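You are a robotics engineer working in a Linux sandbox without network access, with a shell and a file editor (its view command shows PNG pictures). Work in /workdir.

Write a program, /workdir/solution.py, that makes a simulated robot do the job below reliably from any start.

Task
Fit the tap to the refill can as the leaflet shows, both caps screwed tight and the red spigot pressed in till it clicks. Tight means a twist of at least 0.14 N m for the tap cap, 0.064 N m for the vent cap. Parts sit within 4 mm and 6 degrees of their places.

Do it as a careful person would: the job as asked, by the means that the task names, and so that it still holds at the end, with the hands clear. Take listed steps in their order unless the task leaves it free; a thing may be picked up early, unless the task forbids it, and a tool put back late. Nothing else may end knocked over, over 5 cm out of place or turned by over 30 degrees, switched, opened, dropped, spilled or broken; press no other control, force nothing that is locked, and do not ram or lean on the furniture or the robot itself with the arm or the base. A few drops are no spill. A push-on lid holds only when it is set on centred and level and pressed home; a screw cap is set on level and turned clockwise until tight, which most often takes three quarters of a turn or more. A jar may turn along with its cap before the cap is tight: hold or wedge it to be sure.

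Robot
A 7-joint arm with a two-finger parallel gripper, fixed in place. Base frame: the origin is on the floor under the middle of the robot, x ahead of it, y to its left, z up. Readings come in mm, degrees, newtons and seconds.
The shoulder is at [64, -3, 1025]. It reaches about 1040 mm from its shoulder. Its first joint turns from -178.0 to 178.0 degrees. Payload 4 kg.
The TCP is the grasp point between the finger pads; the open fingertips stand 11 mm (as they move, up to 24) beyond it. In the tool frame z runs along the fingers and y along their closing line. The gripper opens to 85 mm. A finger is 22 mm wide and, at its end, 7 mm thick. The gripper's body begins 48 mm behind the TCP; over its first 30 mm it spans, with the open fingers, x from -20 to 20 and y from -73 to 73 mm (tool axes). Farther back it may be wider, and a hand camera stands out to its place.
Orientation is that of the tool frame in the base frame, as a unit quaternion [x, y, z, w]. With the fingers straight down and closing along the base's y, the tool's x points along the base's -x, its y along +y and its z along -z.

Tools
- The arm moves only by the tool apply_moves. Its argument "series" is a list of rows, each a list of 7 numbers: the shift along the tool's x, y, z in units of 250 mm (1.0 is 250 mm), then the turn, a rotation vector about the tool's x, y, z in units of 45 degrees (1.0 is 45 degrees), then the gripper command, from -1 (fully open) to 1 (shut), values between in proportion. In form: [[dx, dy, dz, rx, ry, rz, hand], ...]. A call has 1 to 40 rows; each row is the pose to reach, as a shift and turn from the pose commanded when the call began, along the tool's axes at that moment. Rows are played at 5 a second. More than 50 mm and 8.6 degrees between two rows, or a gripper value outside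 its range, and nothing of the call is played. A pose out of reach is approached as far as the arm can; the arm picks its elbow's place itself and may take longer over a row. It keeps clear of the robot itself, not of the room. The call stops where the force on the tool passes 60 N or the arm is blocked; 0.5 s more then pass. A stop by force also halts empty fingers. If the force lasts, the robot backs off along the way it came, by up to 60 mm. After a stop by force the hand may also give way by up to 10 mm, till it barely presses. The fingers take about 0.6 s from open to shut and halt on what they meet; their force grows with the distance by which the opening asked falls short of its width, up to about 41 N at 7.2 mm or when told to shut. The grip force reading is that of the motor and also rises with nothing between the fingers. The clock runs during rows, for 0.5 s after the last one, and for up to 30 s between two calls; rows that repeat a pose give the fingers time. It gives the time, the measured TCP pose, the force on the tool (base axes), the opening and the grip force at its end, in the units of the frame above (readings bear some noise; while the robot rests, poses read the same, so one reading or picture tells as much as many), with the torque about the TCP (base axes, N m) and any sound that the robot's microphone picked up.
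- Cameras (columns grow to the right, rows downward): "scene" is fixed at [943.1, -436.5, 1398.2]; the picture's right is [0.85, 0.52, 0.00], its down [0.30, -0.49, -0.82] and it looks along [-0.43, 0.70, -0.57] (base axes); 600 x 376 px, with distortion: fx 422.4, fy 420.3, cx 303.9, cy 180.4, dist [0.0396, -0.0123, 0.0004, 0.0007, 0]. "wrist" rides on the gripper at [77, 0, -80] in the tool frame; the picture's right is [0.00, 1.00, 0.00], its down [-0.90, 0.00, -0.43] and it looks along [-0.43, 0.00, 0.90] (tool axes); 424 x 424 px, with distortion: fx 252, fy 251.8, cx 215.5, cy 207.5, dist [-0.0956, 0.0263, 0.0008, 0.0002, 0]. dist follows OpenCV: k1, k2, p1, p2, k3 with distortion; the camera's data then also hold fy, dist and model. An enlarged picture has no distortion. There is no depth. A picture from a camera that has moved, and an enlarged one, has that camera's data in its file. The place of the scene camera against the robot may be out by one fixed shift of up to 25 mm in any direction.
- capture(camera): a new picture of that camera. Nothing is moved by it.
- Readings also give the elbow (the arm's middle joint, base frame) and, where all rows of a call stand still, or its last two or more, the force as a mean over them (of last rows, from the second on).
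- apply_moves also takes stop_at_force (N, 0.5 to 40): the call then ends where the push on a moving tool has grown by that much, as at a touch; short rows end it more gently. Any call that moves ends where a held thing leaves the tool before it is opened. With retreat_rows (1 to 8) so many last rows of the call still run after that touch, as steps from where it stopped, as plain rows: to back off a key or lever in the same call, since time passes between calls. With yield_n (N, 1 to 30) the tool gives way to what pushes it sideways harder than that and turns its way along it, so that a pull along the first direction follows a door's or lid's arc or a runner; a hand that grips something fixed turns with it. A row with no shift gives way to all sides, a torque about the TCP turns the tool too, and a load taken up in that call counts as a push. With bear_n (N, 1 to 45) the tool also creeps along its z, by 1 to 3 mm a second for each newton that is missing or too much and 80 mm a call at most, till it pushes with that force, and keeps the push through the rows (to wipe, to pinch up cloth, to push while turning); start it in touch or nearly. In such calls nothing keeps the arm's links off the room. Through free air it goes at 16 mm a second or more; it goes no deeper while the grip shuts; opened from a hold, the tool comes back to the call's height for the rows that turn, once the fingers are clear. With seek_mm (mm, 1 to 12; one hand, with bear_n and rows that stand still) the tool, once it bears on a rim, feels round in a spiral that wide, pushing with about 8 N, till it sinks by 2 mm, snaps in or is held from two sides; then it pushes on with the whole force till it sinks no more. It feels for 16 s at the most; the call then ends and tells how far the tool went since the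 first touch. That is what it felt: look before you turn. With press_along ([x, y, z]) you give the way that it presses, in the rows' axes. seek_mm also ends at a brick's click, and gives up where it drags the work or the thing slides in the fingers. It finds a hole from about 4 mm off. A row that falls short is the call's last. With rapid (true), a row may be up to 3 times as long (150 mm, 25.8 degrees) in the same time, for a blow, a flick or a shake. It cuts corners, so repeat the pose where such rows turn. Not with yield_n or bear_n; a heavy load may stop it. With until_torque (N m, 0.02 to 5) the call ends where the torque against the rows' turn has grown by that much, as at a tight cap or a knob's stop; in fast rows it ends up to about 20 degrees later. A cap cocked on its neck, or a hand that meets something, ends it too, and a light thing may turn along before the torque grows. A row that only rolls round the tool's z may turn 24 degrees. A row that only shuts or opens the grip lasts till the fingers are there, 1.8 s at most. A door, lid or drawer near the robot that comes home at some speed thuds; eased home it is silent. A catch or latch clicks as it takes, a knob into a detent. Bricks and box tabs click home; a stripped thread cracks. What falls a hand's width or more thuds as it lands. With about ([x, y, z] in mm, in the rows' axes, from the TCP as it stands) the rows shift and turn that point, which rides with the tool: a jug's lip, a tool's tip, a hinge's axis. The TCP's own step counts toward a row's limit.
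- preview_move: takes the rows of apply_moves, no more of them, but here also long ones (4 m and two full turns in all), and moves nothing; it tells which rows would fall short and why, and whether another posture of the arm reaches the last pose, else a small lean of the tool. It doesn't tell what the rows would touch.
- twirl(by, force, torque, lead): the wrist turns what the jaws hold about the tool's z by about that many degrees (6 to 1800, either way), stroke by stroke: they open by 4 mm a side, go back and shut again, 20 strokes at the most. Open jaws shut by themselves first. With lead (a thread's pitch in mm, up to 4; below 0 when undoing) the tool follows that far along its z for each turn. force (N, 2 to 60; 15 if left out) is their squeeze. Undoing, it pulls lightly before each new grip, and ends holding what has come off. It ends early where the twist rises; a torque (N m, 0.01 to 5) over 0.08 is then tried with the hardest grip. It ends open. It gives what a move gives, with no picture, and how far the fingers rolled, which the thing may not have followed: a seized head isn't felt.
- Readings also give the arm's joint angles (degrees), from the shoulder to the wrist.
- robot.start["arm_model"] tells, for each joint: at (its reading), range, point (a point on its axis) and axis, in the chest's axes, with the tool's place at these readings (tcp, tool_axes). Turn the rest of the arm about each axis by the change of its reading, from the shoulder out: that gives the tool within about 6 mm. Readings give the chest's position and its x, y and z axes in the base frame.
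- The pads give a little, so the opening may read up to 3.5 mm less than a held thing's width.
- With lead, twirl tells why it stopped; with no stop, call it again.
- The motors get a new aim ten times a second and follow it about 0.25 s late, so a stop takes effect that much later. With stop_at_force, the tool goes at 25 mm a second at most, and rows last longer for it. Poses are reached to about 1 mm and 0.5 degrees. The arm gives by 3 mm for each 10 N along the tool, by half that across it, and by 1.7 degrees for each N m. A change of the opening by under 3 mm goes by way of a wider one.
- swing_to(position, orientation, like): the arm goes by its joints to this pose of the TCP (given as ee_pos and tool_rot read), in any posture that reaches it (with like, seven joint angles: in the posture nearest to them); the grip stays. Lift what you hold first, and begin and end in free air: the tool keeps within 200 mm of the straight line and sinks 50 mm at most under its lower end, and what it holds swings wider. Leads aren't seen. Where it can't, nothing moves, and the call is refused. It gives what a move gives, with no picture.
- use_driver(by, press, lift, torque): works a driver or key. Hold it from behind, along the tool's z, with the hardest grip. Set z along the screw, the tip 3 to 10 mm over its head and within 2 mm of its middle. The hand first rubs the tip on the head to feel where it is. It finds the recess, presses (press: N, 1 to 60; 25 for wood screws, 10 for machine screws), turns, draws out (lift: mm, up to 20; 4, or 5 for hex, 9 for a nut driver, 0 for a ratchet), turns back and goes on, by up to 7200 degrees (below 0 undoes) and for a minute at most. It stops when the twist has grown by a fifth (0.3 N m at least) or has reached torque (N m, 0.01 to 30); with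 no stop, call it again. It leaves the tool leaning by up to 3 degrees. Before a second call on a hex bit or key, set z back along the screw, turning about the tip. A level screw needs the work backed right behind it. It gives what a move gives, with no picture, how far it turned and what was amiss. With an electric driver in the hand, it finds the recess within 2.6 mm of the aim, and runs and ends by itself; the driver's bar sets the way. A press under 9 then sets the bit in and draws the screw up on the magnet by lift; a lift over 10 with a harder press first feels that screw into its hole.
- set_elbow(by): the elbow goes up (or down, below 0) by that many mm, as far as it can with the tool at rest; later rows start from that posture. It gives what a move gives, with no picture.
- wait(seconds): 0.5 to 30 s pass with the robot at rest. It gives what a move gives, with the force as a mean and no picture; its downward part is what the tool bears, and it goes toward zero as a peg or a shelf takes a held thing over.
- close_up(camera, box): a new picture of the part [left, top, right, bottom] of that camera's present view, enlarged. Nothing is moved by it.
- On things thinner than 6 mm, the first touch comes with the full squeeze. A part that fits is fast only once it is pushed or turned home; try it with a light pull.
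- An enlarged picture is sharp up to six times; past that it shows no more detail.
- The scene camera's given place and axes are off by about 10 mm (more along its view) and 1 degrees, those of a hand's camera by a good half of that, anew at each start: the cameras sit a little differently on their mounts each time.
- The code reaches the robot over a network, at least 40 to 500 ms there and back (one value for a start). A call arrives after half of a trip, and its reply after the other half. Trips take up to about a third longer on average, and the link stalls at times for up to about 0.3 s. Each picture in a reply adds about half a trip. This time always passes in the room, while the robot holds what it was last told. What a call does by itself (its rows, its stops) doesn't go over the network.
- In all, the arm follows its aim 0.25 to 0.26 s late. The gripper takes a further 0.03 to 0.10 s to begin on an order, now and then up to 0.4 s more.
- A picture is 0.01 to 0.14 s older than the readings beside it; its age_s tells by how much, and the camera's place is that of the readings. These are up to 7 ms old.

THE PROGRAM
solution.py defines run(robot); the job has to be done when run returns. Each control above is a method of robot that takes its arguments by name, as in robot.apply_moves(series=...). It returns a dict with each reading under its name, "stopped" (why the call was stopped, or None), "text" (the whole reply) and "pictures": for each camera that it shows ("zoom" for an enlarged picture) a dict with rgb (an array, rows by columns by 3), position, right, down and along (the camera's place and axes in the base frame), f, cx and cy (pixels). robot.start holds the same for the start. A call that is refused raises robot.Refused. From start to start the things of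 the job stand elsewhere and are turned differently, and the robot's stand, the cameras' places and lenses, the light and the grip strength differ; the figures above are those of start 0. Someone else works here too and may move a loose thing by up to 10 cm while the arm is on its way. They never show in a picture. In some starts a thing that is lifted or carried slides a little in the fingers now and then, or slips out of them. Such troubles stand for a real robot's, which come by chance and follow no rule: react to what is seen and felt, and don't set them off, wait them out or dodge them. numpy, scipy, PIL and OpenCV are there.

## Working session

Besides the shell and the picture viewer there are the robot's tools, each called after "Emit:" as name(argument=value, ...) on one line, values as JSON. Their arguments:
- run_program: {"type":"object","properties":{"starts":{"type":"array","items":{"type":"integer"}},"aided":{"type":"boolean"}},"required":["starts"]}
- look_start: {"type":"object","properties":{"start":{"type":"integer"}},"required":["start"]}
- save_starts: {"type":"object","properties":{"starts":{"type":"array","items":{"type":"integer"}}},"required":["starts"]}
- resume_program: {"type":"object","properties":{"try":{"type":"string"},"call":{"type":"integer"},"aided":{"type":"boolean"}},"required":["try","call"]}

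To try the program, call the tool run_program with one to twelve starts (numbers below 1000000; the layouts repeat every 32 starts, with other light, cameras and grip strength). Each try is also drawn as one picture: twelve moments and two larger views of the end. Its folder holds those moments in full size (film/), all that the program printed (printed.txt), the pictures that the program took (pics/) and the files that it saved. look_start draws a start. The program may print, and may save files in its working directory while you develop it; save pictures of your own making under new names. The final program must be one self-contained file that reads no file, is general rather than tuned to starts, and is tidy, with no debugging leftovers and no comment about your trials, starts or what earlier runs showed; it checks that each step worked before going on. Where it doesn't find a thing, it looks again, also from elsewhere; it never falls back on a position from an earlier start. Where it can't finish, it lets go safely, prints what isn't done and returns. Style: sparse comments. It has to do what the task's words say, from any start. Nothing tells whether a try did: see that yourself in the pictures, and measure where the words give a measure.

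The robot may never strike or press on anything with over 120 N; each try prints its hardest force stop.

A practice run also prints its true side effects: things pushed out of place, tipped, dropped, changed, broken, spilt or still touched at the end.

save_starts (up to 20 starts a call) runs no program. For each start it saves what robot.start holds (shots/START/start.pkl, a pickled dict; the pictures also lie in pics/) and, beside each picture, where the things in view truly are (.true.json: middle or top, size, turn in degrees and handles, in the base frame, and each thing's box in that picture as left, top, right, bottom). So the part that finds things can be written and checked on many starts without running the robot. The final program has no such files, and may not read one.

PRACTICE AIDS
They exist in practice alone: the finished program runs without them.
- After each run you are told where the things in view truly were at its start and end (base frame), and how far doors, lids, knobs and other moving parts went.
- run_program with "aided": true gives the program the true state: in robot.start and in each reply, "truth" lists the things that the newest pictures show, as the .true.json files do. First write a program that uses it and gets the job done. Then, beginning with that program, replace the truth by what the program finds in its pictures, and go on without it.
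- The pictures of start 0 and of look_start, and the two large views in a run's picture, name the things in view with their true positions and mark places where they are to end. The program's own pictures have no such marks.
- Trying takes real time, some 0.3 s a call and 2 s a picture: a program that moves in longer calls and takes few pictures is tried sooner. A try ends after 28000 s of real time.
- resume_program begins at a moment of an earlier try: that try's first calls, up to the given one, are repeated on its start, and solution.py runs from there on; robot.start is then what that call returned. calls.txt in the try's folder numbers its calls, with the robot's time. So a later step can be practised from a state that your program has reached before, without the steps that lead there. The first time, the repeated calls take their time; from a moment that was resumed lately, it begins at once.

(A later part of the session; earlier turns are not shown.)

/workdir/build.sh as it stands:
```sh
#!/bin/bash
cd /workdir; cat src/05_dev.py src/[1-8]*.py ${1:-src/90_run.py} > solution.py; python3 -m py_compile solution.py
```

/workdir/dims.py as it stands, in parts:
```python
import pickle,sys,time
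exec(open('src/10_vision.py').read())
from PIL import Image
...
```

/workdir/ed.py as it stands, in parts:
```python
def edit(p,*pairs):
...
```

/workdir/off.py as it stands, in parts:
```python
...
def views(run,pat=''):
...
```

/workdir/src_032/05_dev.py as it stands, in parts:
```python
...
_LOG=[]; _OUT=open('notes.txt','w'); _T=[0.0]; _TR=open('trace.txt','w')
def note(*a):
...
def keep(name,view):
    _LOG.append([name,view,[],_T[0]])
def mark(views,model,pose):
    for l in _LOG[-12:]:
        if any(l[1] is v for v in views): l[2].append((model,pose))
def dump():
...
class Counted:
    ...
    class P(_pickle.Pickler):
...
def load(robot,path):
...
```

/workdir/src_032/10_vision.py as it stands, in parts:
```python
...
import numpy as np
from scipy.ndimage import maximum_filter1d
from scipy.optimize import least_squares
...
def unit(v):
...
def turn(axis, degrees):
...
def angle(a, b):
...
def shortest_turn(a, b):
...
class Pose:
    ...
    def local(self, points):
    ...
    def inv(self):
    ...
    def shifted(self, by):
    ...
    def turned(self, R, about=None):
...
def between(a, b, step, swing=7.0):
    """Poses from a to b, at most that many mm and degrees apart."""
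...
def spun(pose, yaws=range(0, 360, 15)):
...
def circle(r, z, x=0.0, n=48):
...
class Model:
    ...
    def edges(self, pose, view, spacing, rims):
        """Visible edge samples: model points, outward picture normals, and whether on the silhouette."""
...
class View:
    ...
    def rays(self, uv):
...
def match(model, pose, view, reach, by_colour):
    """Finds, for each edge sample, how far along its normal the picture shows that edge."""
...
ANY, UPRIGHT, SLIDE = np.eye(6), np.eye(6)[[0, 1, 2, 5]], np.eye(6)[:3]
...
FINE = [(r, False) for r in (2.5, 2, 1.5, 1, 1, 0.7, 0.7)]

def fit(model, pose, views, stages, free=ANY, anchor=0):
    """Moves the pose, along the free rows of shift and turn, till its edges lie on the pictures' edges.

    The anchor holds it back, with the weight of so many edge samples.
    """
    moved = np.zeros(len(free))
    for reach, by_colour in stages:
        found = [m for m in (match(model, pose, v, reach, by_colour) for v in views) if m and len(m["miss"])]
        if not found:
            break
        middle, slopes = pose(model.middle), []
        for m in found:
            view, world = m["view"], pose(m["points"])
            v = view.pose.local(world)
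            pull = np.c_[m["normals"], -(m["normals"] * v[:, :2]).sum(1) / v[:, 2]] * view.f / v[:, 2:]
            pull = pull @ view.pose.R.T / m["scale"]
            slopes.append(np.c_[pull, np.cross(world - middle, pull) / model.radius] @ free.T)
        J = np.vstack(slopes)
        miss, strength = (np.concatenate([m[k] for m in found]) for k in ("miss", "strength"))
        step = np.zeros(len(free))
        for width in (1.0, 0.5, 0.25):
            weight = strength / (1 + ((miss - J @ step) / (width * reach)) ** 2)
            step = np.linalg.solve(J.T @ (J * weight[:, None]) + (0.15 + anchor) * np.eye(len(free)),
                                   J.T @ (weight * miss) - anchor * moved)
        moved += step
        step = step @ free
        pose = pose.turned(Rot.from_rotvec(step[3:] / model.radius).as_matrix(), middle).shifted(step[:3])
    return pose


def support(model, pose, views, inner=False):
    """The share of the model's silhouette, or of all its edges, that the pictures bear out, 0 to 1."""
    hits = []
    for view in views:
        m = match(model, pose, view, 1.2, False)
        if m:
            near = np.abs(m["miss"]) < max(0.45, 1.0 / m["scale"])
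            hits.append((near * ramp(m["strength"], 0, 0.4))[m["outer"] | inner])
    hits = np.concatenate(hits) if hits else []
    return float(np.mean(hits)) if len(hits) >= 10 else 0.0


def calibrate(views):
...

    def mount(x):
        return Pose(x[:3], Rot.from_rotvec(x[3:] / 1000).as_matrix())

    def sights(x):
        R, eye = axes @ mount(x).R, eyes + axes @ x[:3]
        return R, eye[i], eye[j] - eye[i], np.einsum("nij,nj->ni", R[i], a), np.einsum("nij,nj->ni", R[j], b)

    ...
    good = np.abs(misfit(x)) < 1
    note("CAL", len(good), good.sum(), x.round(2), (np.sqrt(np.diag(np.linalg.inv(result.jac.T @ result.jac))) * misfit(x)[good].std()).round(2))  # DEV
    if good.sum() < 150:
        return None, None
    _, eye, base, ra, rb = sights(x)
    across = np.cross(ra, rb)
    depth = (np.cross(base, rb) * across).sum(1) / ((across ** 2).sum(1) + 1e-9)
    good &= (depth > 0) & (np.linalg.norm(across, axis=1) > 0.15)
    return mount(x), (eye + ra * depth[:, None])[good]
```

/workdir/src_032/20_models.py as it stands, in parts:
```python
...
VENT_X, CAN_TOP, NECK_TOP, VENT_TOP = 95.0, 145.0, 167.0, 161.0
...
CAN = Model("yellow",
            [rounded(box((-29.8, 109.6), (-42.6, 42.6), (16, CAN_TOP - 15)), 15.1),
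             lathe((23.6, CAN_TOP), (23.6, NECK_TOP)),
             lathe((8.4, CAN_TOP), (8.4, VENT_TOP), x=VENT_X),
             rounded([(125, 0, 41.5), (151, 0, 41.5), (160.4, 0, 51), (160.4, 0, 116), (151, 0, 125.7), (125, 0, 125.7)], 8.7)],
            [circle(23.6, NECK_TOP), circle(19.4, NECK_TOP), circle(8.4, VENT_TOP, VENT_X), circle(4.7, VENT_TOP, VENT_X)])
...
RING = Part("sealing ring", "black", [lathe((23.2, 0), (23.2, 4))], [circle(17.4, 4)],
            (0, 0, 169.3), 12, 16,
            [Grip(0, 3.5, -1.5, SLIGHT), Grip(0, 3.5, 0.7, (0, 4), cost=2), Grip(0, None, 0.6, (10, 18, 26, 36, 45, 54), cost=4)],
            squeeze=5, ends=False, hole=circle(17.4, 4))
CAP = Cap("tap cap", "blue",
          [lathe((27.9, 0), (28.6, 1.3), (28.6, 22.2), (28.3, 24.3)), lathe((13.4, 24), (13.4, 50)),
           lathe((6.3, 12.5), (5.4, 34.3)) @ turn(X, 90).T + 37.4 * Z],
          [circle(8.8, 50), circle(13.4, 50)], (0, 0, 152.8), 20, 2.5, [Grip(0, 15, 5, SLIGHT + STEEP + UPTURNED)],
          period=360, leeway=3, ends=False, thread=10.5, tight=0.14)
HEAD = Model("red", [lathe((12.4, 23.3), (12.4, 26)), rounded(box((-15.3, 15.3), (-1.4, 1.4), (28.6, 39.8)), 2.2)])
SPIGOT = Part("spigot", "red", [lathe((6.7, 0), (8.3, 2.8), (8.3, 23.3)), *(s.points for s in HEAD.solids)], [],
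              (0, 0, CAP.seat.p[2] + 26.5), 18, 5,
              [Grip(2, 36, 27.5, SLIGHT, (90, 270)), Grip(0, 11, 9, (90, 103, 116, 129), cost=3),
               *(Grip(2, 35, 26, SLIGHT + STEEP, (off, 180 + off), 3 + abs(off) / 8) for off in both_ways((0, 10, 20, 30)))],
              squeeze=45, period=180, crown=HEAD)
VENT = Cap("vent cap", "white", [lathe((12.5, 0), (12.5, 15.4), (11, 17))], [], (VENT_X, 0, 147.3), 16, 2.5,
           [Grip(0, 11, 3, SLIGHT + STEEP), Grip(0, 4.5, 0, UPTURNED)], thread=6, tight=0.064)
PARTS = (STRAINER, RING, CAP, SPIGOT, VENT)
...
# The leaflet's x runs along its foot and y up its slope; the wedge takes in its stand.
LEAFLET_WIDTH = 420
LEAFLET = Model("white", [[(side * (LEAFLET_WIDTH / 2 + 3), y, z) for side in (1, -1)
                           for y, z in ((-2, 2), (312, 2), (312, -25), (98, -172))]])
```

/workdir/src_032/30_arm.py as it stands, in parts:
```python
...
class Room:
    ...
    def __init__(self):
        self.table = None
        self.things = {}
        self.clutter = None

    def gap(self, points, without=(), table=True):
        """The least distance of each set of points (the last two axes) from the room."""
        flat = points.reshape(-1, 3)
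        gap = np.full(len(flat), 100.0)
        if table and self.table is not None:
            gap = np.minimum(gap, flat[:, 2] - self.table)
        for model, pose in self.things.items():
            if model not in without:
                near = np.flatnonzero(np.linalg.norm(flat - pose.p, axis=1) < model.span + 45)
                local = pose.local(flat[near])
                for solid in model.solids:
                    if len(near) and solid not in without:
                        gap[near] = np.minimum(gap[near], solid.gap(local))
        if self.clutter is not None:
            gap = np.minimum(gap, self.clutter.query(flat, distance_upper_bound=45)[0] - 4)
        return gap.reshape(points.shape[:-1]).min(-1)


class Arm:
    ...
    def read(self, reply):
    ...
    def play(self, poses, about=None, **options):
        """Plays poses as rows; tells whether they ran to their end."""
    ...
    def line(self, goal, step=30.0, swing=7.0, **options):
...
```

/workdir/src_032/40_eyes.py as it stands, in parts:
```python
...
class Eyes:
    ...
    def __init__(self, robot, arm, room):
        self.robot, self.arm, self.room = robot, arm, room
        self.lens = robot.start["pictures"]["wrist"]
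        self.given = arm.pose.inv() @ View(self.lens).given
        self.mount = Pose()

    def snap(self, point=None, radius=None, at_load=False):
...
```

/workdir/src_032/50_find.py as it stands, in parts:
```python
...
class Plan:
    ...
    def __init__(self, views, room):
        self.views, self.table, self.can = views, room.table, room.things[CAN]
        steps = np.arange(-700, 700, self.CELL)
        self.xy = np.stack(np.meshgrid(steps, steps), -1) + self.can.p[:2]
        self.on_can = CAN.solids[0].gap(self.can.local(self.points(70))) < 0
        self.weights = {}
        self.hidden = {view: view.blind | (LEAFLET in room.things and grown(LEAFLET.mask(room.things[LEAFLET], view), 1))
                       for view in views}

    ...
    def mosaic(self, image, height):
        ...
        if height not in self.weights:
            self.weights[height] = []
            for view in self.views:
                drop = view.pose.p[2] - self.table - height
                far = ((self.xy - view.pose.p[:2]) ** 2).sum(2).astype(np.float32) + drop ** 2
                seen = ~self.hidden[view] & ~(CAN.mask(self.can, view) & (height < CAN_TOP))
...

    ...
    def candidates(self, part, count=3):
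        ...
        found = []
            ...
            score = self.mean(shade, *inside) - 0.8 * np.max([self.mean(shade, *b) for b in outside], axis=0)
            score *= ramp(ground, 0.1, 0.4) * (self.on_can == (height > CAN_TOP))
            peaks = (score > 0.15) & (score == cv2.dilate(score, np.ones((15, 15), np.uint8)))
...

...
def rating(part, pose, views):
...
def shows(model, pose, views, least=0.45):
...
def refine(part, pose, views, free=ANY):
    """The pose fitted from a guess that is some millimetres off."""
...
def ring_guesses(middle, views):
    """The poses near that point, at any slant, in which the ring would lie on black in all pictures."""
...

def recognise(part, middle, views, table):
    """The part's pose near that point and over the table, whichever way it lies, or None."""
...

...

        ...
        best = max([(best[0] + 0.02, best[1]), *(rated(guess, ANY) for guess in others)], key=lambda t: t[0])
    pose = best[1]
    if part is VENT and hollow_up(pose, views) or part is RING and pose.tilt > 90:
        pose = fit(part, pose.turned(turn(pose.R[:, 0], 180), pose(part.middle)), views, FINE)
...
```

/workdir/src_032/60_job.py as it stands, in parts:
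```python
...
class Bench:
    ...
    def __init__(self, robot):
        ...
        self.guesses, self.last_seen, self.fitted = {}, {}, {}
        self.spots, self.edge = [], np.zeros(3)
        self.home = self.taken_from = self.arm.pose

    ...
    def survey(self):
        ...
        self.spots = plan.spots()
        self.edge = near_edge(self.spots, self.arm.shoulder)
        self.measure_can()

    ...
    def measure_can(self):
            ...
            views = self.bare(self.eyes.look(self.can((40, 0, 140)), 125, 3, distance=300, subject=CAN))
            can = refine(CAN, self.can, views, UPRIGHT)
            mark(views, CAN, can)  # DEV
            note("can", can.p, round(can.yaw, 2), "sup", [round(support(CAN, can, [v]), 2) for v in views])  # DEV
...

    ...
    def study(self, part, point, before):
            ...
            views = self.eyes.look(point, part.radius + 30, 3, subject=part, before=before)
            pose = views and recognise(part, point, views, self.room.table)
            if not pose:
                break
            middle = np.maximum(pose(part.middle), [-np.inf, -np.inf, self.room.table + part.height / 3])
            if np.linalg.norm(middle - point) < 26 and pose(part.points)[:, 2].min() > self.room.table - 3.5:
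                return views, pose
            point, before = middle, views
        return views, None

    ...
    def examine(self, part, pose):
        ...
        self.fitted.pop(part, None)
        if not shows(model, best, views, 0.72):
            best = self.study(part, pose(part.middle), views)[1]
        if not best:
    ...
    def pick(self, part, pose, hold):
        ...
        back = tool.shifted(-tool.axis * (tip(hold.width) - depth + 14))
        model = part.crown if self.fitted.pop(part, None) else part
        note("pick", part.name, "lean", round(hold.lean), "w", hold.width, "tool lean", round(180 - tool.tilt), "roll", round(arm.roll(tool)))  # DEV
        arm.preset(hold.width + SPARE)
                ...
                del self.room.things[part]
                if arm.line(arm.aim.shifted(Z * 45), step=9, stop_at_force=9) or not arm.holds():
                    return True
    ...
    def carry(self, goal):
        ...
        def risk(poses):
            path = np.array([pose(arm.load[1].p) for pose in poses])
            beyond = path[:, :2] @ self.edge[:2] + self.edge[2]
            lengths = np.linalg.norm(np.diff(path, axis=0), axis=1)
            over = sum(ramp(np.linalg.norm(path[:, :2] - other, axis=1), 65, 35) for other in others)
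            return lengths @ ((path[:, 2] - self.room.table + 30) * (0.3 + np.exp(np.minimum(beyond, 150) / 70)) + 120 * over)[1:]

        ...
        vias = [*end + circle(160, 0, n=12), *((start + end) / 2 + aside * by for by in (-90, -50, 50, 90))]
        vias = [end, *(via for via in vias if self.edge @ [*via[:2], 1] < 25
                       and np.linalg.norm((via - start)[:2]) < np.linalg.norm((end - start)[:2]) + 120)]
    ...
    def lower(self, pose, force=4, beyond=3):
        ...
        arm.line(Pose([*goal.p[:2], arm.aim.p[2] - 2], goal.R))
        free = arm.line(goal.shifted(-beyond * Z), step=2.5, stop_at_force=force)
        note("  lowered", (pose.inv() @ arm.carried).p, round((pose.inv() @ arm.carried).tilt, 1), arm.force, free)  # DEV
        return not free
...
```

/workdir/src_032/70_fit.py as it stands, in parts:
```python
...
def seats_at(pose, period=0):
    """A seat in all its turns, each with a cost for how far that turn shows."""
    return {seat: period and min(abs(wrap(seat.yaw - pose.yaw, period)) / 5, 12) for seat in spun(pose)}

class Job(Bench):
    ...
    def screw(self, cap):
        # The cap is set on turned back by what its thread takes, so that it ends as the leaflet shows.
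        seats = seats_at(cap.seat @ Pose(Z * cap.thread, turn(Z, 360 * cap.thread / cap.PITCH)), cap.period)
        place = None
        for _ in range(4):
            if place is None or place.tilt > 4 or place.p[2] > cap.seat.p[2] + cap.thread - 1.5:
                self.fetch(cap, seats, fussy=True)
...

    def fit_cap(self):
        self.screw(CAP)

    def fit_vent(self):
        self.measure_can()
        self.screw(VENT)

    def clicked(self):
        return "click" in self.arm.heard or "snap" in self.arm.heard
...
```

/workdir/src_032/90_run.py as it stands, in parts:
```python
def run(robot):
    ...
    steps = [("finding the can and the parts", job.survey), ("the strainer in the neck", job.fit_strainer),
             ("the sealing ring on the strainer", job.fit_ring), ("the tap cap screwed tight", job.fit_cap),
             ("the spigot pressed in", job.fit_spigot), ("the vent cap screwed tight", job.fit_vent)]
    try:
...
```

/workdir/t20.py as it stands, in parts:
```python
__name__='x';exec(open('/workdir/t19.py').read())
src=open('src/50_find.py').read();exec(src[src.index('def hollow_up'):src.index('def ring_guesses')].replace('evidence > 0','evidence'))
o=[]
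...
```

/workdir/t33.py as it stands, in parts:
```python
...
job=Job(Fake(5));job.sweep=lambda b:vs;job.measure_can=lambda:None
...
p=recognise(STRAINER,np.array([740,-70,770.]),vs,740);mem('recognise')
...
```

```bash
cd /workdir; cat ed.py; python3 - <<'E'
exec(open('ed.py').read())
edit('10_vision.py',
(('def fit(model, pose, views','def support(model'),'''def misses(model, pose, views, reach, by_colour):
    """A row for each edge sample: its miss, its strength, and its slopes by the model's shift and turn, then the camera's."""
    rows = [np.zeros((0, 14))]
    for view in views:
        m = match(model, pose, view, reach, by_colour)
        if m:
            world = pose(m["points"])
            v = view.pose.local(world)
            pull = np.c_[m["normals"], -(m["normals"] * v[:, :2]).sum(1) / v[:, 2]] * view.f / v[:, 2:] / m["scale"]
            push = pull @ view.pose.R.T
            rows.append(np.c_[m["miss"], m["strength"], push, np.cross(world - pose(model.middle), push) / model.radius,
                              -pull, np.cross(pull, v) / 1000])
    return np.vstack(rows)


def robust_step(rows, free, reach, prior, drawn):
    """The step along the free directions that takes out most of the misses, and how well it is known."""
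    miss, strength, J = rows[:, 0], rows[:, 1], rows[:, 2:2 + free.shape[1]] @ free.T
    step = np.zeros(len(free))
    for width in (1.0, 0.5, 0.25):
        weight = strength / (1 + ((miss - J @ step) / (width * reach)) ** 2)
        known = J.T @ (J * weight[:, None]) + prior
        step = np.linalg.solve(known, J.T @ (weight * miss) - drawn)
    return step, known


def stepped(model, pose, step):
    return pose.turned(Rot.from_rotvec(step[3:6] / model.radius).as_matrix(), pose(model.middle)).shifted(step[:3])


def nudge(x):
    """A small shift in mm and turn in milliradians, as a pose."""
    return Pose(x[:3], Rot.from_rotvec(x[3:] / 1000).as_matrix())


def fit(model, pose, views, stages, free=ANY, anchor=0):
    """Moves the pose, along the free rows of shift and turn, till its edges lie on the pictures' edges.

    The anchor holds it back, with the weight of so many edge samples.
    """
    moved = np.zeros(len(free))
    for reach, by_colour in stages:
        rows = misses(model, pose, views, reach, by_colour)
        if not len(rows):
            break
        step, _ = robust_step(rows, free, reach, (0.15 + anchor) * np.eye(len(free)), anchor * moved)
        moved += step
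        pose = stepped(model, pose, step @ free)
    return pose


'''),
('''    def mount(x):
        return Pose(x[:3], Rot.from_rotvec(x[3:] / 1000).as_matrix())

''',''),
('axes @ mount(x).R','axes @ nudge(x).R'),('return mount(x), (eye','return nudge(x), (eye'),
('from scipy.ndimage','from scipy.linalg import block_diag\nfrom scipy.ndimage'))
edit('40_eyes.py',
('''        self.mount = Pose()
''','''        self.mount, self.known = Pose(), np.diag([3.6, 3.6, 1.4, 0.3, 0.3, 0.2])

    def attune(self, model, pose, views):
        """Refines the camera's place along with a thing's pose in pictures from three sides; gives that pose."""
        def remount(mount):
            for view in views:
                view.pose = view.given @ mount

        mount, better, moved = self.mount, pose, np.zeros(6)
        for reach, by_colour in FINE:
            remount(mount)
            step, known = robust_step(misses(model, better, views, reach, by_colour), np.eye(12), reach,
                                      block_diag(0.15 * ANY, self.known), np.r_[np.zeros(6), self.known @ moved])
            moved += step[6:]
            mount, better = mount @ nudge(step[6:]), stepped(model, better, step)
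        remount(mount)
        note("  attune", moved, [round(support(model, better, [view]), 2) for view in views])  # DEV
        if len(views) < 3 or min(support(model, better, [view]) for view in views) < 0.7:
            remount(self.mount)
            return pose
        self.mount, self.known = mount, np.linalg.inv(np.linalg.inv(known)[6:, 6:])
        return better
'''))
edit('30_arm.py',
('''        self.table = None
        self.things = {}
        self.clutter = None
''','''        self.table = self.clutter = None
        self.things = {}
        self.edge = np.zeros(3)

    def beyond(self, points):
        """How far points lie toward the table's front edge, past the line where it is safe."""
        return points[..., :2] @ self.edge[:2] + self.edge[2]

    def before_wall(self, points):
        """How far points lie in front of the leaflet's back, where the table ends."""
        if LEAFLET not in self.things:
            return np.full(points.shape[:-1], np.inf)
        leaflet = self.things[LEAFLET]
        return LEAFLET_DEPTH + (points - leaflet.p) @ unit(leaflet.axis * [1, 1, 0])

    def admits(self, part, pose):
        """Whether the part can be there: not in the leaflet, nor in the table, though it may overhang the edge."""
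        points, middle = pose(part.points), pose(part.middle)
        if LEAFLET in self.things and LEAFLET.solids[0].gap(self.things[LEAFLET].local(middle)) < 0:
            return False
        return points[self.beyond(points) < 25, 2].min(initial=middle[2]) > self.table - 3.5
'''),
('gap = np.full(len(flat), 100.0)','gap = np.minimum(self.before_wall(flat), 100.0)'))
edit('20_models.py',('LEAFLET_WIDTH = 420','LEAFLET_WIDTH, LEAFLET_DEPTH = 420, 200'),('thread=10.5','thread=10.38'))
edit('50_find.py',
('''        self.on_can = CAN.solids[0].gap(self.can.local(self.points(70))) < 0
        self.weights = {}
''','''        self.on_can = (np.abs(self.can.local(self.points(0))[..., :2] - [40, 0]) < [85, 58]).all(-1)
        self.in_room = room.before_wall(self.points(0)) > 10
        self.weights = {}
'''),
('''            self.weights[height] = []
            for view in self.views:
                drop = view.pose.p[2] - self.table - height
''','''            self.weights = {height: []}
            for view in self.views:
                drop = float(view.pose.p[2] - self.table - height)
'''),
('(self.on_can == (height > CAN_TOP))','(self.on_can == (height > CAN_TOP)) * self.in_room'),
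(('def recognise(','    pose = best[1]\n'),'''def recognise(part, middle, views, room):
    """The part's pose near that point, whichever way it lies, or None."""
    def guesses(axes):
        for axis, yaw in itertools.product(axes, range(0, part.period or 1, 45)):
            R = shortest_turn(Z, axis) @ turn(Z, yaw)
            yield fit(part, Pose(middle - R @ part.middle, R), views, [(14, True)] * (0 if part is RING else 3), SLIDE)

    def rated(guess, free=ANY):
        pose = fit(part, refine(part, guess, views, free), views, FINE)
        return rating(part, pose, views) - 0.3 * (not room.admits(part, pose)), pose

    def top(pairs):
        return max(pairs, key=lambda pair: pair[0])

    best = top(rated(guess, UPRIGHT) for guess in guesses([Z]))
    if best[0] < 1.2:
        middle = best[1](part.middle) if best[0] > 0.6 and part is not RING else middle
        others = ring_guesses(middle, views) if part is RING else guesses([Z, *circle(0.5, 0.87, n=4), -Z, *circle(1, 0, n=8)])
        best = top([(best[0] + 0.02, best[1]), *map(rated, others)])
        for _ in range(3 * (best[0] > 0.75)):
            score, pose = best
            near = [pose.turned(turn(axis, 12), pose(part.middle)) for axis in circle(1, 0, n=4) @ pose.R.T]
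            best = top([(score + 0.02, pose), *map(rated, near + spun(pose, range(30, part.period, 30)))])
            if best[1] is pose:
                break
'''))
edit('60_job.py',
('        self.spots, self.edge = [], np.zeros(3)\n','        self.spots = []\n'),
('self.edge = near_edge','room.edge = near_edge'),
('''            can = refine(CAN, self.can, views, UPRIGHT)
''','''            can = self.eyes.attune(CAN, refine(CAN, self.can, views, UPRIGHT), views)
            can = fit(CAN, Pose(can.p, turn(Z, can.yaw)), views, FINE, UPRIGHT)
'''),
('recognise(part, point, views, self.room.table)','recognise(part, point, views, self.room)'),
(''' < 26 and pose(part.points)[:, 2].min() > self.room.table - 3.5:
                return views, pose
''',''' < 26 and self.room.admits(part, pose):
                return views, self.eyes.attune(part, pose, views)
'''),
('''        if not shows(model, best, views, 0.72):
            best = self.study''','''        if shows(model, best, views, 0.72):
            best = self.eyes.attune(model, best, views)
        else:
            best = self.study'''),
('''        model = part.crown if self.fitted.pop(part, None) else part
''','''        rise = 45 if part in self.fitted or part is SPIGOT and pose.tilt < 30 else 18
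        model = part.crown if self.fitted.pop(part, None) else part
'''),
('arm.aim.shifted(Z * 45), step=9','arm.aim.shifted(Z * rise), step=9'),
('''            beyond = path[:, :2] @ self.edge[:2] + self.edge[2]
''','''            brink = np.exp(np.minimum(self.room.beyond(path), 150) / 70)
'''),
('(0.3 + np.exp(np.minimum(beyond, 150) / 70))','(0.3 + brink)'),
('self.edge @ [*via[:2], 1] < 25','self.room.beyond(via) < 25'),
('''        free = arm.line(goal.shifted(-beyond * Z), step=2.5, stop_at_force=force)
''','''        near = goal.shifted(Z * min(3, arm.aim.p[2] - goal.p[2]))
        free = arm.play(between(arm.aim, near, 2.5) + between(near, goal.shifted(-beyond * Z), 0.6), stop_at_force=force)
'''))
edit('70_fit.py',
('period)) / 5, 12)','period)) / 2.5, 12)'),
('''    def fit_cap(self):
        self.screw(CAP)

    def fit_vent(self):
        self.measure_can()
        self.screw(VENT)

''',''),
('''cap.period)
        place = None
''','''cap.period)
        place = None
        self.measure_can()
'''))
edit('90_run.py',('job.fit_cap)','lambda: job.screw(CAP))'),('job.fit_vent)','lambda: job.screw(VENT))'))
E
python3 t33.py 2>&1 | tail -8; grep -n "job.edge\|\.edge" t4.py t5.py t11.py e17.py | head
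```

```text
def edit(p,*pairs):
    p='/workdir/src/'+p;s=open(p).read()
    for a,b in pairs:
        if isinstance(a,tuple):
            i=s.index(a[0]);j=s.index(a[1],i) if a[1] else len(s);s=s[:i]+b+s[j:]
        else:
            assert s.count(a)==1,(p,a,s.count(a));s=s.replace(a,b)
    open(p,'w').write(s)
Traceback (most recent call last):
  File "/workdir/t33.py", line 13, in <module>
    p=recognise(STRAINER,np.array([740,-70,770.]),vs,740);mem('recognise')
  File "<string>", line 278, in recognise
  File "<string>", line 276, in top
  File "<string>", line 278, in <genexpr>
  File "<string>", line 273, in rated
AttributeError: 'int' object has no attribute 'admits'
t4.py:11:    print(st,'edge',job.edge,'can beyond',round(job.edge@[*job.can.p[:2],1]),[(len(job.guesses[p]),round(np.linalg.norm((job.guesses[p][0]-T[N[p]]['centre'])[:2]))) for p in PARTS],flush=True)
t11.py:19:                out+=f' | n{len(P)} low {L[~hi].sum():.0f} hi {L[hi].sum():.0f} top {P[:,2].max()-740:.0f} e{(P[1:][hi,:2]@job.edge[:2]+job.edge[2]).max():.0f} {time.time()-t0:.0f}s'
e17.py:8:        P=np.array([q(self.load[1].p) for q in poses]);ok=np.flatnonzero((P[:,2]<job.room.table+_S['high'])&(P[:,:2]@job.edge[:2]+job.edge[2]<0))
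```

```bash
cd /workdir; sed -i 's/job\.edge/job.room.edge/g' t4.py t11.py e17.py; sed -i 's/vs,740)/vs,job.room)/' t33.py; python3 t33.py 2>&1 | tail -8; (python3 t4.py > /tmp/t4.out 2>&1; cut -c1-200 /tmp/t4.out)
```

```text
import 94 MB 1.3 s
views 118 MB 1.4 s
cal 162 MB 3.7 s
survey 210 MB 23.4 s
recognise 310 MB 24.5 s
recognise ring 310 MB 27.0 s
hold 310 MB 28.7 s
0 edge [ -0.71  -0.71 456.26] can beyond -226 [(3, 2), (3, 1), (3, 2), (1, 2), (3, 4)]
1 edge [ -0.71  -0.71 558.05] can beyond -57 [(3, 6), (3, 1), (3, 3), (1, 4), (3, 2)]
2 edge [ -0.71  -0.71 555.55] can beyond -141 [(3, 2), (3, 1), (3, 4), (1, 2), (3, 4)]
3 edge [ -0.69  -0.73 397.34] can beyond -89 [(3, 2), (3, 2), (3, 2), (1, 3), (3, 3)]
4 edge [ -0.74  -0.68 565.25] can beyond -66 [(3, 1), (3, 0), (2, 2), (2, 1), (3, 4)]
5 edge [ -0.71  -0.71 457.31] can beyond -57 [(3, 4), (3, 1), (3, 4), (1, 1), (3, 3)]
6 edge [ -0.71  -0.71 595.26] can beyond -57 [(3, 5), (3, 3), (3, 7), (1, 2), (3, 3)]
7 edge [ -0.71  -0.71 556.58] can beyond -226 [(3, 1), (3, 2), (3, 4), (1, 3), (3, 3)]
8 edge [ -0.71  -0.71 556.08] can beyond -198 [(3, 1), (3, 2), (3, 8), (1, 4), (3, 3)]
9 edge [ -0.71  -0.71 501.38] can beyond -113 [(3, 3), (3, 1), (3, 1), (1, 1), (3, 4)]
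10 edge [ -0.71  -0.71 456.89] can beyond -85 [(3, 1), (3, 1), (3, 6), (2, 7), (3, 4)]
11 edge [ -0.71  -0.71 556.95] can beyond -57 [(3, 2), (3, 2), (3, 7), (1, 2), (3, 8)]
12 edge [ -0.71  -0.71 458.59] can beyond -113 [(3, 2), (3, 1), (3, 6), (2, 2), (3, 2)]
13 edge [ -0.71  -0.71 411.4 ] can beyond -28 [(3, 2), (3, 1), (3, 2), (1, 3), (3, 2)]
14 edge [ -0.71  -0.71 510.03] can beyond -42 [(3, 3), (3, 1), (3, 3), (1, 3), (3, 5)]
15 edge [ -0.71  -0.71 509.42] can beyond -170 [(3, 8), (3, 2), (3, 8), (1, 3), (3, 2)]
```

```bash
cd /workdir; cat > t37.py <<'E'
# regression of recognise on recorded study triples
exec(open('/workdir/off.py').read())
import sys,time
class Fake:
    def __init__(s,st): s.start=pickle.load(open(f'/workdir/shots/{st}/start.pkl','rb'))
trace=lambda a:None;note=lambda *a:None;mark=note
M={p.name:p for p in PARTS}
for run in sys.argv[1:]:
    st=int(run.split(':')[1])%32;room=load(Fake(st),f'/tmp/job{st}.pkl').room
    g={}
    for v in views(run,'look<study'):
        if v.marks: n,p,R=v.marks[0];g.setdefault((n,tuple(p)),[M[n],Pose(p,R),[]])[2].append(v)
    n=0
    for part,old,vs in g.values():
        if len(vs)<3: continue
        r0=rating(part,old,vs)
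        if r0>1.3 and old.tilt<3 and n%4: n+=1; continue
        n+=1
        A=np.zeros((3,3));b=np.zeros(3)
        for v in vs:
            d=unit(v.pose.R@v.rays([211.5,211.5]));P=np.eye(3)-np.outer(d,d);A+=P;b+=P@v.pose.p
        t=time.process_time();new=recognise(part,np.linalg.solve(A,b),vs,room);t=time.process_time()-t
        ok0=shows(part,old,vs) and r0>0.85
        if new is None and not ok0: continue
        r1=rating(part,new,vs) if new else 0
        if new is None or not ok0 or abs(r1-r0)>0.04 or angle(new.axis,old.axis)>4:
            print(run,int(vs[-1].t),part.name,'old %.2f'%r0,old(part.middle).round(),round(old.tilt),round(old.yaw),'| new %.2f'%r1,new and (new(part.middle).round(),round(new.tilt),round(new.yaw),room.admits(part,new)),'%.0fs'%t,flush=True)
    print(run,'done',n,flush=True)
E
export OMP_NUM_THREADS=1 OPENBLAS_NUM_THREADS=1
(python3 t37.py 32:64 32:79 32:67 32:69 29:70 29:76 29:77 28:34 28:43 26:6 26:13 > /tmp/a.out 2>&1 &  python3 t37.py 32:68 32:104 29:71 29:73 29:75 28:45 28:46 27:33 27:38 27:44 26:7 26:36 > /tmp/b.out 2>&1; wait); cat /tmp/a.out /tmp/b.out | grep -v done | cut -c1-200; grep -c done /tmp/a.out /tmp/b.out
```

```text
Still running in the background as job /tmp/bash_jobs.1000/4c130e7de98e (pid 31255).
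```

```bash
cd /workdir; cat /tmp/bash_jobs.1000/4c130e7de98e/rc; pgrep -fa t37; cat /tmp/a.out /tmp/b.out | cut -c1-200
```

```text
32:64 411 tap cap old 1.02 [661. -74. 766.] 3 9 | new 1.23 (array([660., -75., 766.]), 16, 17, np.True_) 67s
32:64 473 tap cap old 1.01 [661. -74. 766.] 2 3 | new 1.31 (array([660., -75., 766.]), 16, 17, np.True_) 71s
32:64 533 tap cap old 1.05 [661. -74. 766.] 3 10 | new 1.28 (array([660., -75., 767.]), 16, 17, np.True_) 69s
32:64 694 tap cap old 1.09 [660. -74. 767.] 10 -70 | new 1.26 (array([660., -74., 767.]), 16, 18, np.True_) 69s
32:64 done 10
32:79 done 6
32:67 done 9
32:69 349 strainer old 1.13 [998.  90. 900.] 40 -28 | new 0.00 None 2s
32:69 done 14
29:70 done 6
29:76 595 vent cap old 1.24 [638. 288. 754.] 24 104 | new 1.42 (array([638., 288., 754.]), 30, 58, np.True_) 0s
29:76 done 7
29:77 done 8
28:34 1089 vent cap old 1.28 [612. 235. 752.] 91 -76 | new 1.14 (array([612., 236., 753.]), 89, 70, np.True_) 5s
28:34 done 17
28:43 631 vent cap old 1.43 [778. 316. 752.] 92 49 | new 1.37 (array([778., 316., 753.]), 89, -162, np.True_) 4s
28:43 done 12
26:6 197 tap cap old 1.37 [683. 408. 770.] 13 71 | new 1.45 (array([683., 408., 770.]), 13, 71, np.True_) 68s
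26:6 done 19
32:68 done 6
32:104 done 6
29:71 done 7
29:73 done 7
29:75 done 6
28:45 done 10
28:46 done 7
27:33 done 10
27:38 1214 vent cap old 1.48 [1012. -141.  916.] 56 -68 | new 1.02 (array([1000., -134.,  917.]), 97, 7, np.True_) 2s
27:38 1312 vent cap old 1.49 [1013. -145.  922.] 23 -170 | new 1.35 (array([1018., -142.,  916.]), 26, 2, np.True_) 0s
27:38 1338 vent cap old 0.53 [994.  41. 750.] 87 -2 | new 1.10 (array([871., 134., 835.]), 49, 85, np.True_) 2s
27:38 done 28
27:44 done 9
26:7 221 tap cap old 1.08 [659. 370. 741.] 175 -38 | new 1.45 (array([660., 371., 765.]), 0, -85, np.True_) 4s
26:7 done 17
26:36 done 5cat: /tmp/bash_jobs.1000/4c130e7de98e/rc: No such file or directory
```

```bash
cd /workdir; python3 - <<'E'
exec(open('ed.py').read())
edit('30_arm.py',('local(middle)) < 0:','local(middle)) < 5:'))
edit('50_find.py',(('    best = top(rated(guess, UPRIGHT)','    pose = best[1]\n'),'''    def polished(best):
        for _ in range(3):
            score, pose = best
            near = [pose.turned(turn(axis, 12), pose(part.middle)) for axis in circle(1, 0, n=4) @ pose.R.T]
            best = top([(score + 0.02, pose), *map(rated, near + spun(pose, range(30, part.period, 30)))])
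            if best[1] is pose:
                return score, pose
        return best

    best = top(rated(guess, UPRIGHT) for guess in guesses([Z]))
    if 0.75 < best[0] < 1.3:
        best = polished(best)
    if best[0] < 1.2:
        middle = best[1](part.middle) if best[0] > 0.6 and part is not RING else middle
        others = ring_guesses(middle, views) if part is RING else guesses([Z, *circle(0.5, 0.87, n=4), -Z, *circle(1, 0, n=8)])
        best = top([(best[0] + 0.02, best[1]), *map(rated, others)])
        best = polished(best) if best[0] > 0.75 else best
'''))
E
pkill -f t37.py; export OMP_NUM_THREADS=1 OPENBLAS_NUM_THREADS=1
(timeout 540 python3 t37.py 32:64 28:34 28:43 26:13 > /tmp/a.out 2>&1 & timeout 540 python3 t37.py 27:38 26:6 26:7 27:33 27:44 > /tmp/b.out 2>&1; wait); cat /tmp/a.out /tmp/b.out | cut -c1-200; python3 vm.py 27:38 'look<study' 6 220 1190 1340
```

```text
32:64 411 tap cap old 1.02 [661. -74. 766.] 3 9 | new 1.23 (array([660., -75., 766.]), 16, 17, np.True_) 14s
32:64 473 tap cap old 1.01 [661. -74. 766.] 2 3 | new 1.31 (array([660., -75., 766.]), 16, 17, np.True_) 16s
32:64 533 tap cap old 1.05 [661. -74. 766.] 3 10 | new 1.28 (array([660., -75., 767.]), 16, 17, np.True_) 15s
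32:64 694 tap cap old 1.09 [660. -74. 767.] 10 -70 | new 1.26 (array([660., -74., 767.]), 16, 18, np.True_) 17s
32:64 done 10
28:34 1089 vent cap old 1.28 [612. 235. 752.] 91 -76 | new 1.14 (array([612., 236., 753.]), 89, 70, np.True_) 6s
28:34 done 17
28:43 631 vent cap old 1.43 [778. 316. 752.] 92 49 | new 1.36 (array([778., 316., 753.]), 89, -42, np.True_) 9s
28:43 done 12
26:13 122 strainer old 1.17 [381. 220. 759.] 81 15 | new 1.23 (array([381., 220., 759.]), 81, 20, np.True_) 12s
26:13 384 tap cap old 1.33 [652. 184. 775.] 1 -148 | new 1.44 (array([652., 183., 775.]), 0, -148, np.True_) 5s
26:13 436 tap cap old 1.26 [628. 203. 775.] 1 -111 | new 1.41 (array([627., 203., 775.]), 0, -111, np.True_) 5s
26:13 done 17
27:38 1214 vent cap old 1.48 [1012. -141.  916.] 56 -68 | new 1.02 (array([1000., -134.,  917.]), 97, 7, np.True_) 1s
27:38 1312 vent cap old 1.49 [1013. -145.  922.] 23 -170 | new 1.35 (array([1018., -142.,  916.]), 26, 2, np.True_) 0s
27:38 1338 vent cap old 0.53 [994.  41. 750.] 87 -2 | new 1.10 (array([871., 134., 835.]), 49, 85, np.True_) 3s
27:38 done 28
26:6 197 tap cap old 1.37 [683. 408. 770.] 13 71 | new 1.45 (array([683., 408., 770.]), 13, 71, np.True_) 19s
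26:6 done 19
26:7 221 tap cap old 1.08 [659. 370. 741.] 175 -38 | new 1.45 (array([660., 371., 765.]), 0, -85, np.True_) 5s
```

View /workdir/v/m.png

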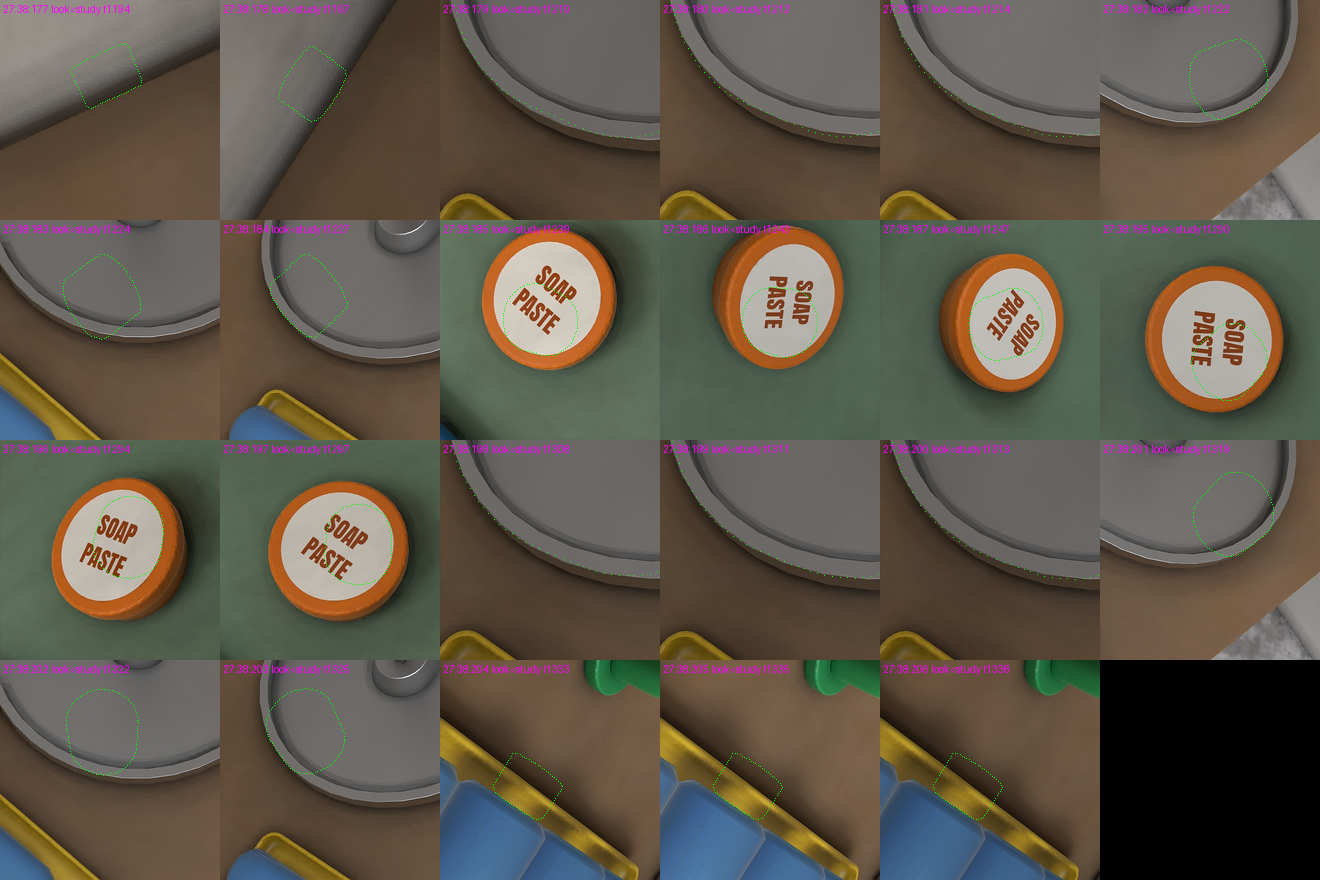

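```bash
cd /workdir; awk -F'[][]' '$2>1100 && $2<1420' runs/027_start38/notes.txt | grep -v "travel [0-9]" | cut -c1-160
```

```text
[1118]   candidate vent cap 0.81 [1128.62  341.3   754.02]
[1118]   candidate vent cap 0.63 [703.62 758.8  754.02]
[1118]   candidate vent cap 0.56 [ 943.62 -186.2   764.02]
[1130]   recognise vent cap [695.94 760.79 779.23] tilt 125.3 yaw 16 sup 0.29 ov 0.63 sh 0.97
[1150]   recognise vent cap [ 957.69 -179.13  713.2 ] tilt 88.9 yaw 7 sup 0.45 ov 0.62 sh 0.97
[1180]   candidate vent cap 0.59 [666.12 786.3  754.02]
[1180]   candidate vent cap 0.54 [1103.62  -98.7   764.02]
[1180]   candidate vent cap 0.53 [233.62 826.3  764.02]
[1197]   recognise vent cap [680.07 795.   750.96] tilt 114.0 yaw 7 sup 0.3 ov 0.61 sh 0.96
[1214]   recognise vent cap [1011.92 -141.08  915.51] tilt 55.6 yaw -68 sup 0.99 ov 0.98 sh 0.99
[1227]   recognise vent cap [1016.73 -138.04  934.37] tilt 83.1 yaw -23 sup 0.29 ov 0.64 sh 0.99
[1247]   recognise vent cap [230.56 830.56 767.13] tilt 167.8 yaw 118 sup 0.37 ov 0.56 sh 0.77
[1275] !! ['follow', 'travel']  {'out of reach, approached as far as the arm can': 'row 1'}
[1280] !! ['follow', 'travel']  {'out of reach, approached as far as the arm can': 'row 1'}
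[1283]   candidate vent cap 0.57 [228.62 841.3  754.02]
[1283]   candidate vent cap 0.54 [1103.62  -98.7   764.02]
[1283]   candidate vent cap 0.51 [993.62  56.3  764.02]
[1297]   recognise vent cap [240.51 838.95 762.52] tilt 125.2 yaw 69 sup 0.41 ov 0.57 sh 0.76
[1313]   recognise vent cap [1013.19 -145.18  921.93] tilt 22.7 yaw -170 sup 1.0 ov 0.98 sh 1.0
[1325]   recognise vent cap [1018.18 -143.17  945.64] tilt 1.9 yaw -25 sup 0.27 ov 0.65 sh 1.0
[1338]   recognise vent cap [994.46  41.48 749.89] tilt 87.2 yaw -2 sup 0.53 ov 0.0 sh 0.0
```

```bash
cd /workdir; python3 - <<'E'
exec(open('ed.py').read())
edit('60_job.py',('''            if not pose:
                break
            middle = np.maximum''','''            if not pose or np.linalg.norm(pose(part.middle) - point) > 90:
                break
            middle = np.maximum'''))
edit('05_dev.py',('''    _LOG.append([name,view,[],_T[0]])
''','''    _LOG.append([name,view,[],_T[0]])
    if len(_LOG)>13:
        import copy; v=copy.copy(_LOG[-14][1]); v.smooth=None; v.shades={}; _LOG[-14][1]=v
'''))
E
./build.sh; python3 -c "import ast;ast.parse(open('solution.py').read())"; cat t5.py | head -30; cat sm.py
```

```text
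exec(open('/workdir/off.py').read())
import time,sys
trace=lambda a:None;note=lambda *a:None
N=dict(zip(PARTS,('strainer cup','sealing ring','tap cap','tap spigot','vent cap')))
rng=np.random.default_rng(1)
def seats(part):
    return seats_at(part.seat.shifted(Z*getattr(part,'thread',0)),{CAP:[30],SPIGOT:(0,180)}.get(part))
def canon(part,pose): return pose if part.period else Pose(pose.p, turn(Z, heading(pose.axis)) @ turn(Y, pose.tilt))
for st in (0,7):
    job=load(None,f'/tmp/job{st}.pkl');T=truth(st);arm=job.arm;print('==',st)
    for part in PARTS:
        t=T[N[part]];R=turn(Z,t['yaw']);pose=Pose(np.array(t['centre'])-part.middle,R);t0=time.time()
        if t['tilt']>5: pose.p[2]=750
        hold,direct=job.choose_hold(part,pose,seats(part))
        out=f"{part.name[:6]} "+(f"lean {hold.lean:.0f} w {hold.width:.0f} {direct} seat {job.best_seat(part,hold,seats(part))[0]:.0f}" if hold else 'NONE')+f" {time.time()-t0:.0f}s |"
        if isinstance(part,Cap):
            runs=[]
            for yaw in (0,90):
                pl=spun(part.seat,[yaw])[0];h=job.turning_hold(part,pl)
                runs.append((round(h.lean),next((by-5 for by in range(5,330,5) if job.seat_cost(part,h,pl.turned(turn(Z,-by)))==np.inf),325)) if h else None)
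            out+=f' turns {runs} |'
        del job.room.things[part]
        if part is not RING:
          for k in range(3):
            spots=[s for s in job.free_spots(part) if heading(s)<heading(job.can.p)];spot=spots[rng.integers(len(spots))]
            pose=part.resting(turn(Z,rng.uniform(0,360))@turn(Y,180 if k==2 and part is VENT else 90 if isinstance(part,Cap) else 80)@turn(Z,90+rng.uniform(-40,40) if part is SPIGOT else rng.uniform(90,270)-90),spot);seq='';t0=time.time()
            for n in range(4):
                pose=canon(part,pose);hold,direct=job.choose_hold(part,pose,seats(part))
                if hold is None: seq+='X';break
                seq+=f'{hold.lean:.0f}'+('!' if direct else '>')
# sm.py RUN[:START].. : compact anomaly summary
import sys,glob,re
for a in sys.argv[1:]:
  for d in sorted(glob.glob('runs/%03d_start%s'%(int(a.split(':')[0]),(a+':*').split(':')[1]))):
    out=[];T=[];ncan=0;nre=0
    for l in open(d+'/notes.txt'):
        l=re.sub(r' +',' ',l.strip());t,_,b=l.partition(' ');w=b.split();f=lambda s:[float(x) for x in re.findall(r'-?\d+\.?\d*(?:e-?\d+)?',s)];n=f(b)
        if not w or not t.startswith('['): continue
        if w[0]=='pick': part=w[1]
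        if w[0]=='!!':
            if "'row 1'" in b and 'travel' in b and 'look' in b or "'row 1'" in b and w[1]=="['pick'," or 'torque grew' in b and 'heard' not in b: continue
            if "'row 1'" in b and 'stopped' not in b: continue
            out.append(t+re.sub(r"stopped in |; the comm[^{]*|the force on the tool changed by as much as was asked|['\"]",'',b)[2:110])
        elif w[0]=='recognise' and (n[-3]<0.7 or n[-5]>8): out.append(f'{t}rec {w[1]} tilt {n[-5]} sup {n[-3]} ov {n[-2]}')
        elif w[0]=='pick' and (n[0]>0 or n[2]>3): out.append(f'{t}pick {w[1]} {n[0]:.0f}/{n[2]:.0f}')
        elif w[0]=='hover' and (n[3]<0.6 or n[4]<0.45 or max(map(abs,n[:2]))>1.5): out.append(t+b)
        elif w[0]=='in' and (n[7]<0.6 or max(map(abs,n[:3]))>2.5 or max(map(abs,n[3:6]))>5): out.append(t+b)
        elif w[0]=='target' and (n[4]<0.55 or max(map(abs,n[:3]))>3 or abs(n[3])>2): out.append(t+b)
        elif w[0]=='lowered' and (abs(n[2])>4 or 'True' in b): out.append(t+b)
        elif w[0]=='regrip':
            nre+=1
            if abs(n[3])>2.5: out.append(t+b)
        elif w[0]=='travel' and n[1]<-3: out.append(t+b)
        elif w[0]=='examine': out.append(t+'ex '+w[1][:4]+' %.1f,%.1f,%.1f t%.0f'%tuple(n[:4])+(' y%.0f'%n[4] if w[1] in('tap','spigot') else '')+(' s%.2f'%n[5] if n[5]<0.7 else ''))
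        elif w[0]=='rolled':
            if n[1]<6.5: T.append(n[6])
            elif n[0]<n[1]-6 and 'STOP' not in b: out.append(t+b[:20])
        elif w[0]=='TURNED': out.append(f'TURNED {n[0]:.0f} T{T} regrips {nre}');T=[];nre=0
        elif w[0]=='can' and 'sup' in b and min(n[4:])<0.65: out.append(t+b)
        elif w[0]=='carry' and b.endswith('[]'): out.append(t+'NOWAY')
        elif w[0]=='press' and 'seek' in b: out.append(t+'seek '+b[b.find('['):][:22])
        elif w[0]=='check' and n[3]<0.8: out.append(t+b)
        elif w[0]=='gripped' and part=='spigot' and n[0]>9: out.append(t+b[:18])
        elif w[0] in('put','centred'): out.append(t+b[:12])
    print(d[5:],t,open(d+'/printed.txt').read().strip()[-200:],'\n  ',' | '.join(out),T or '')
```

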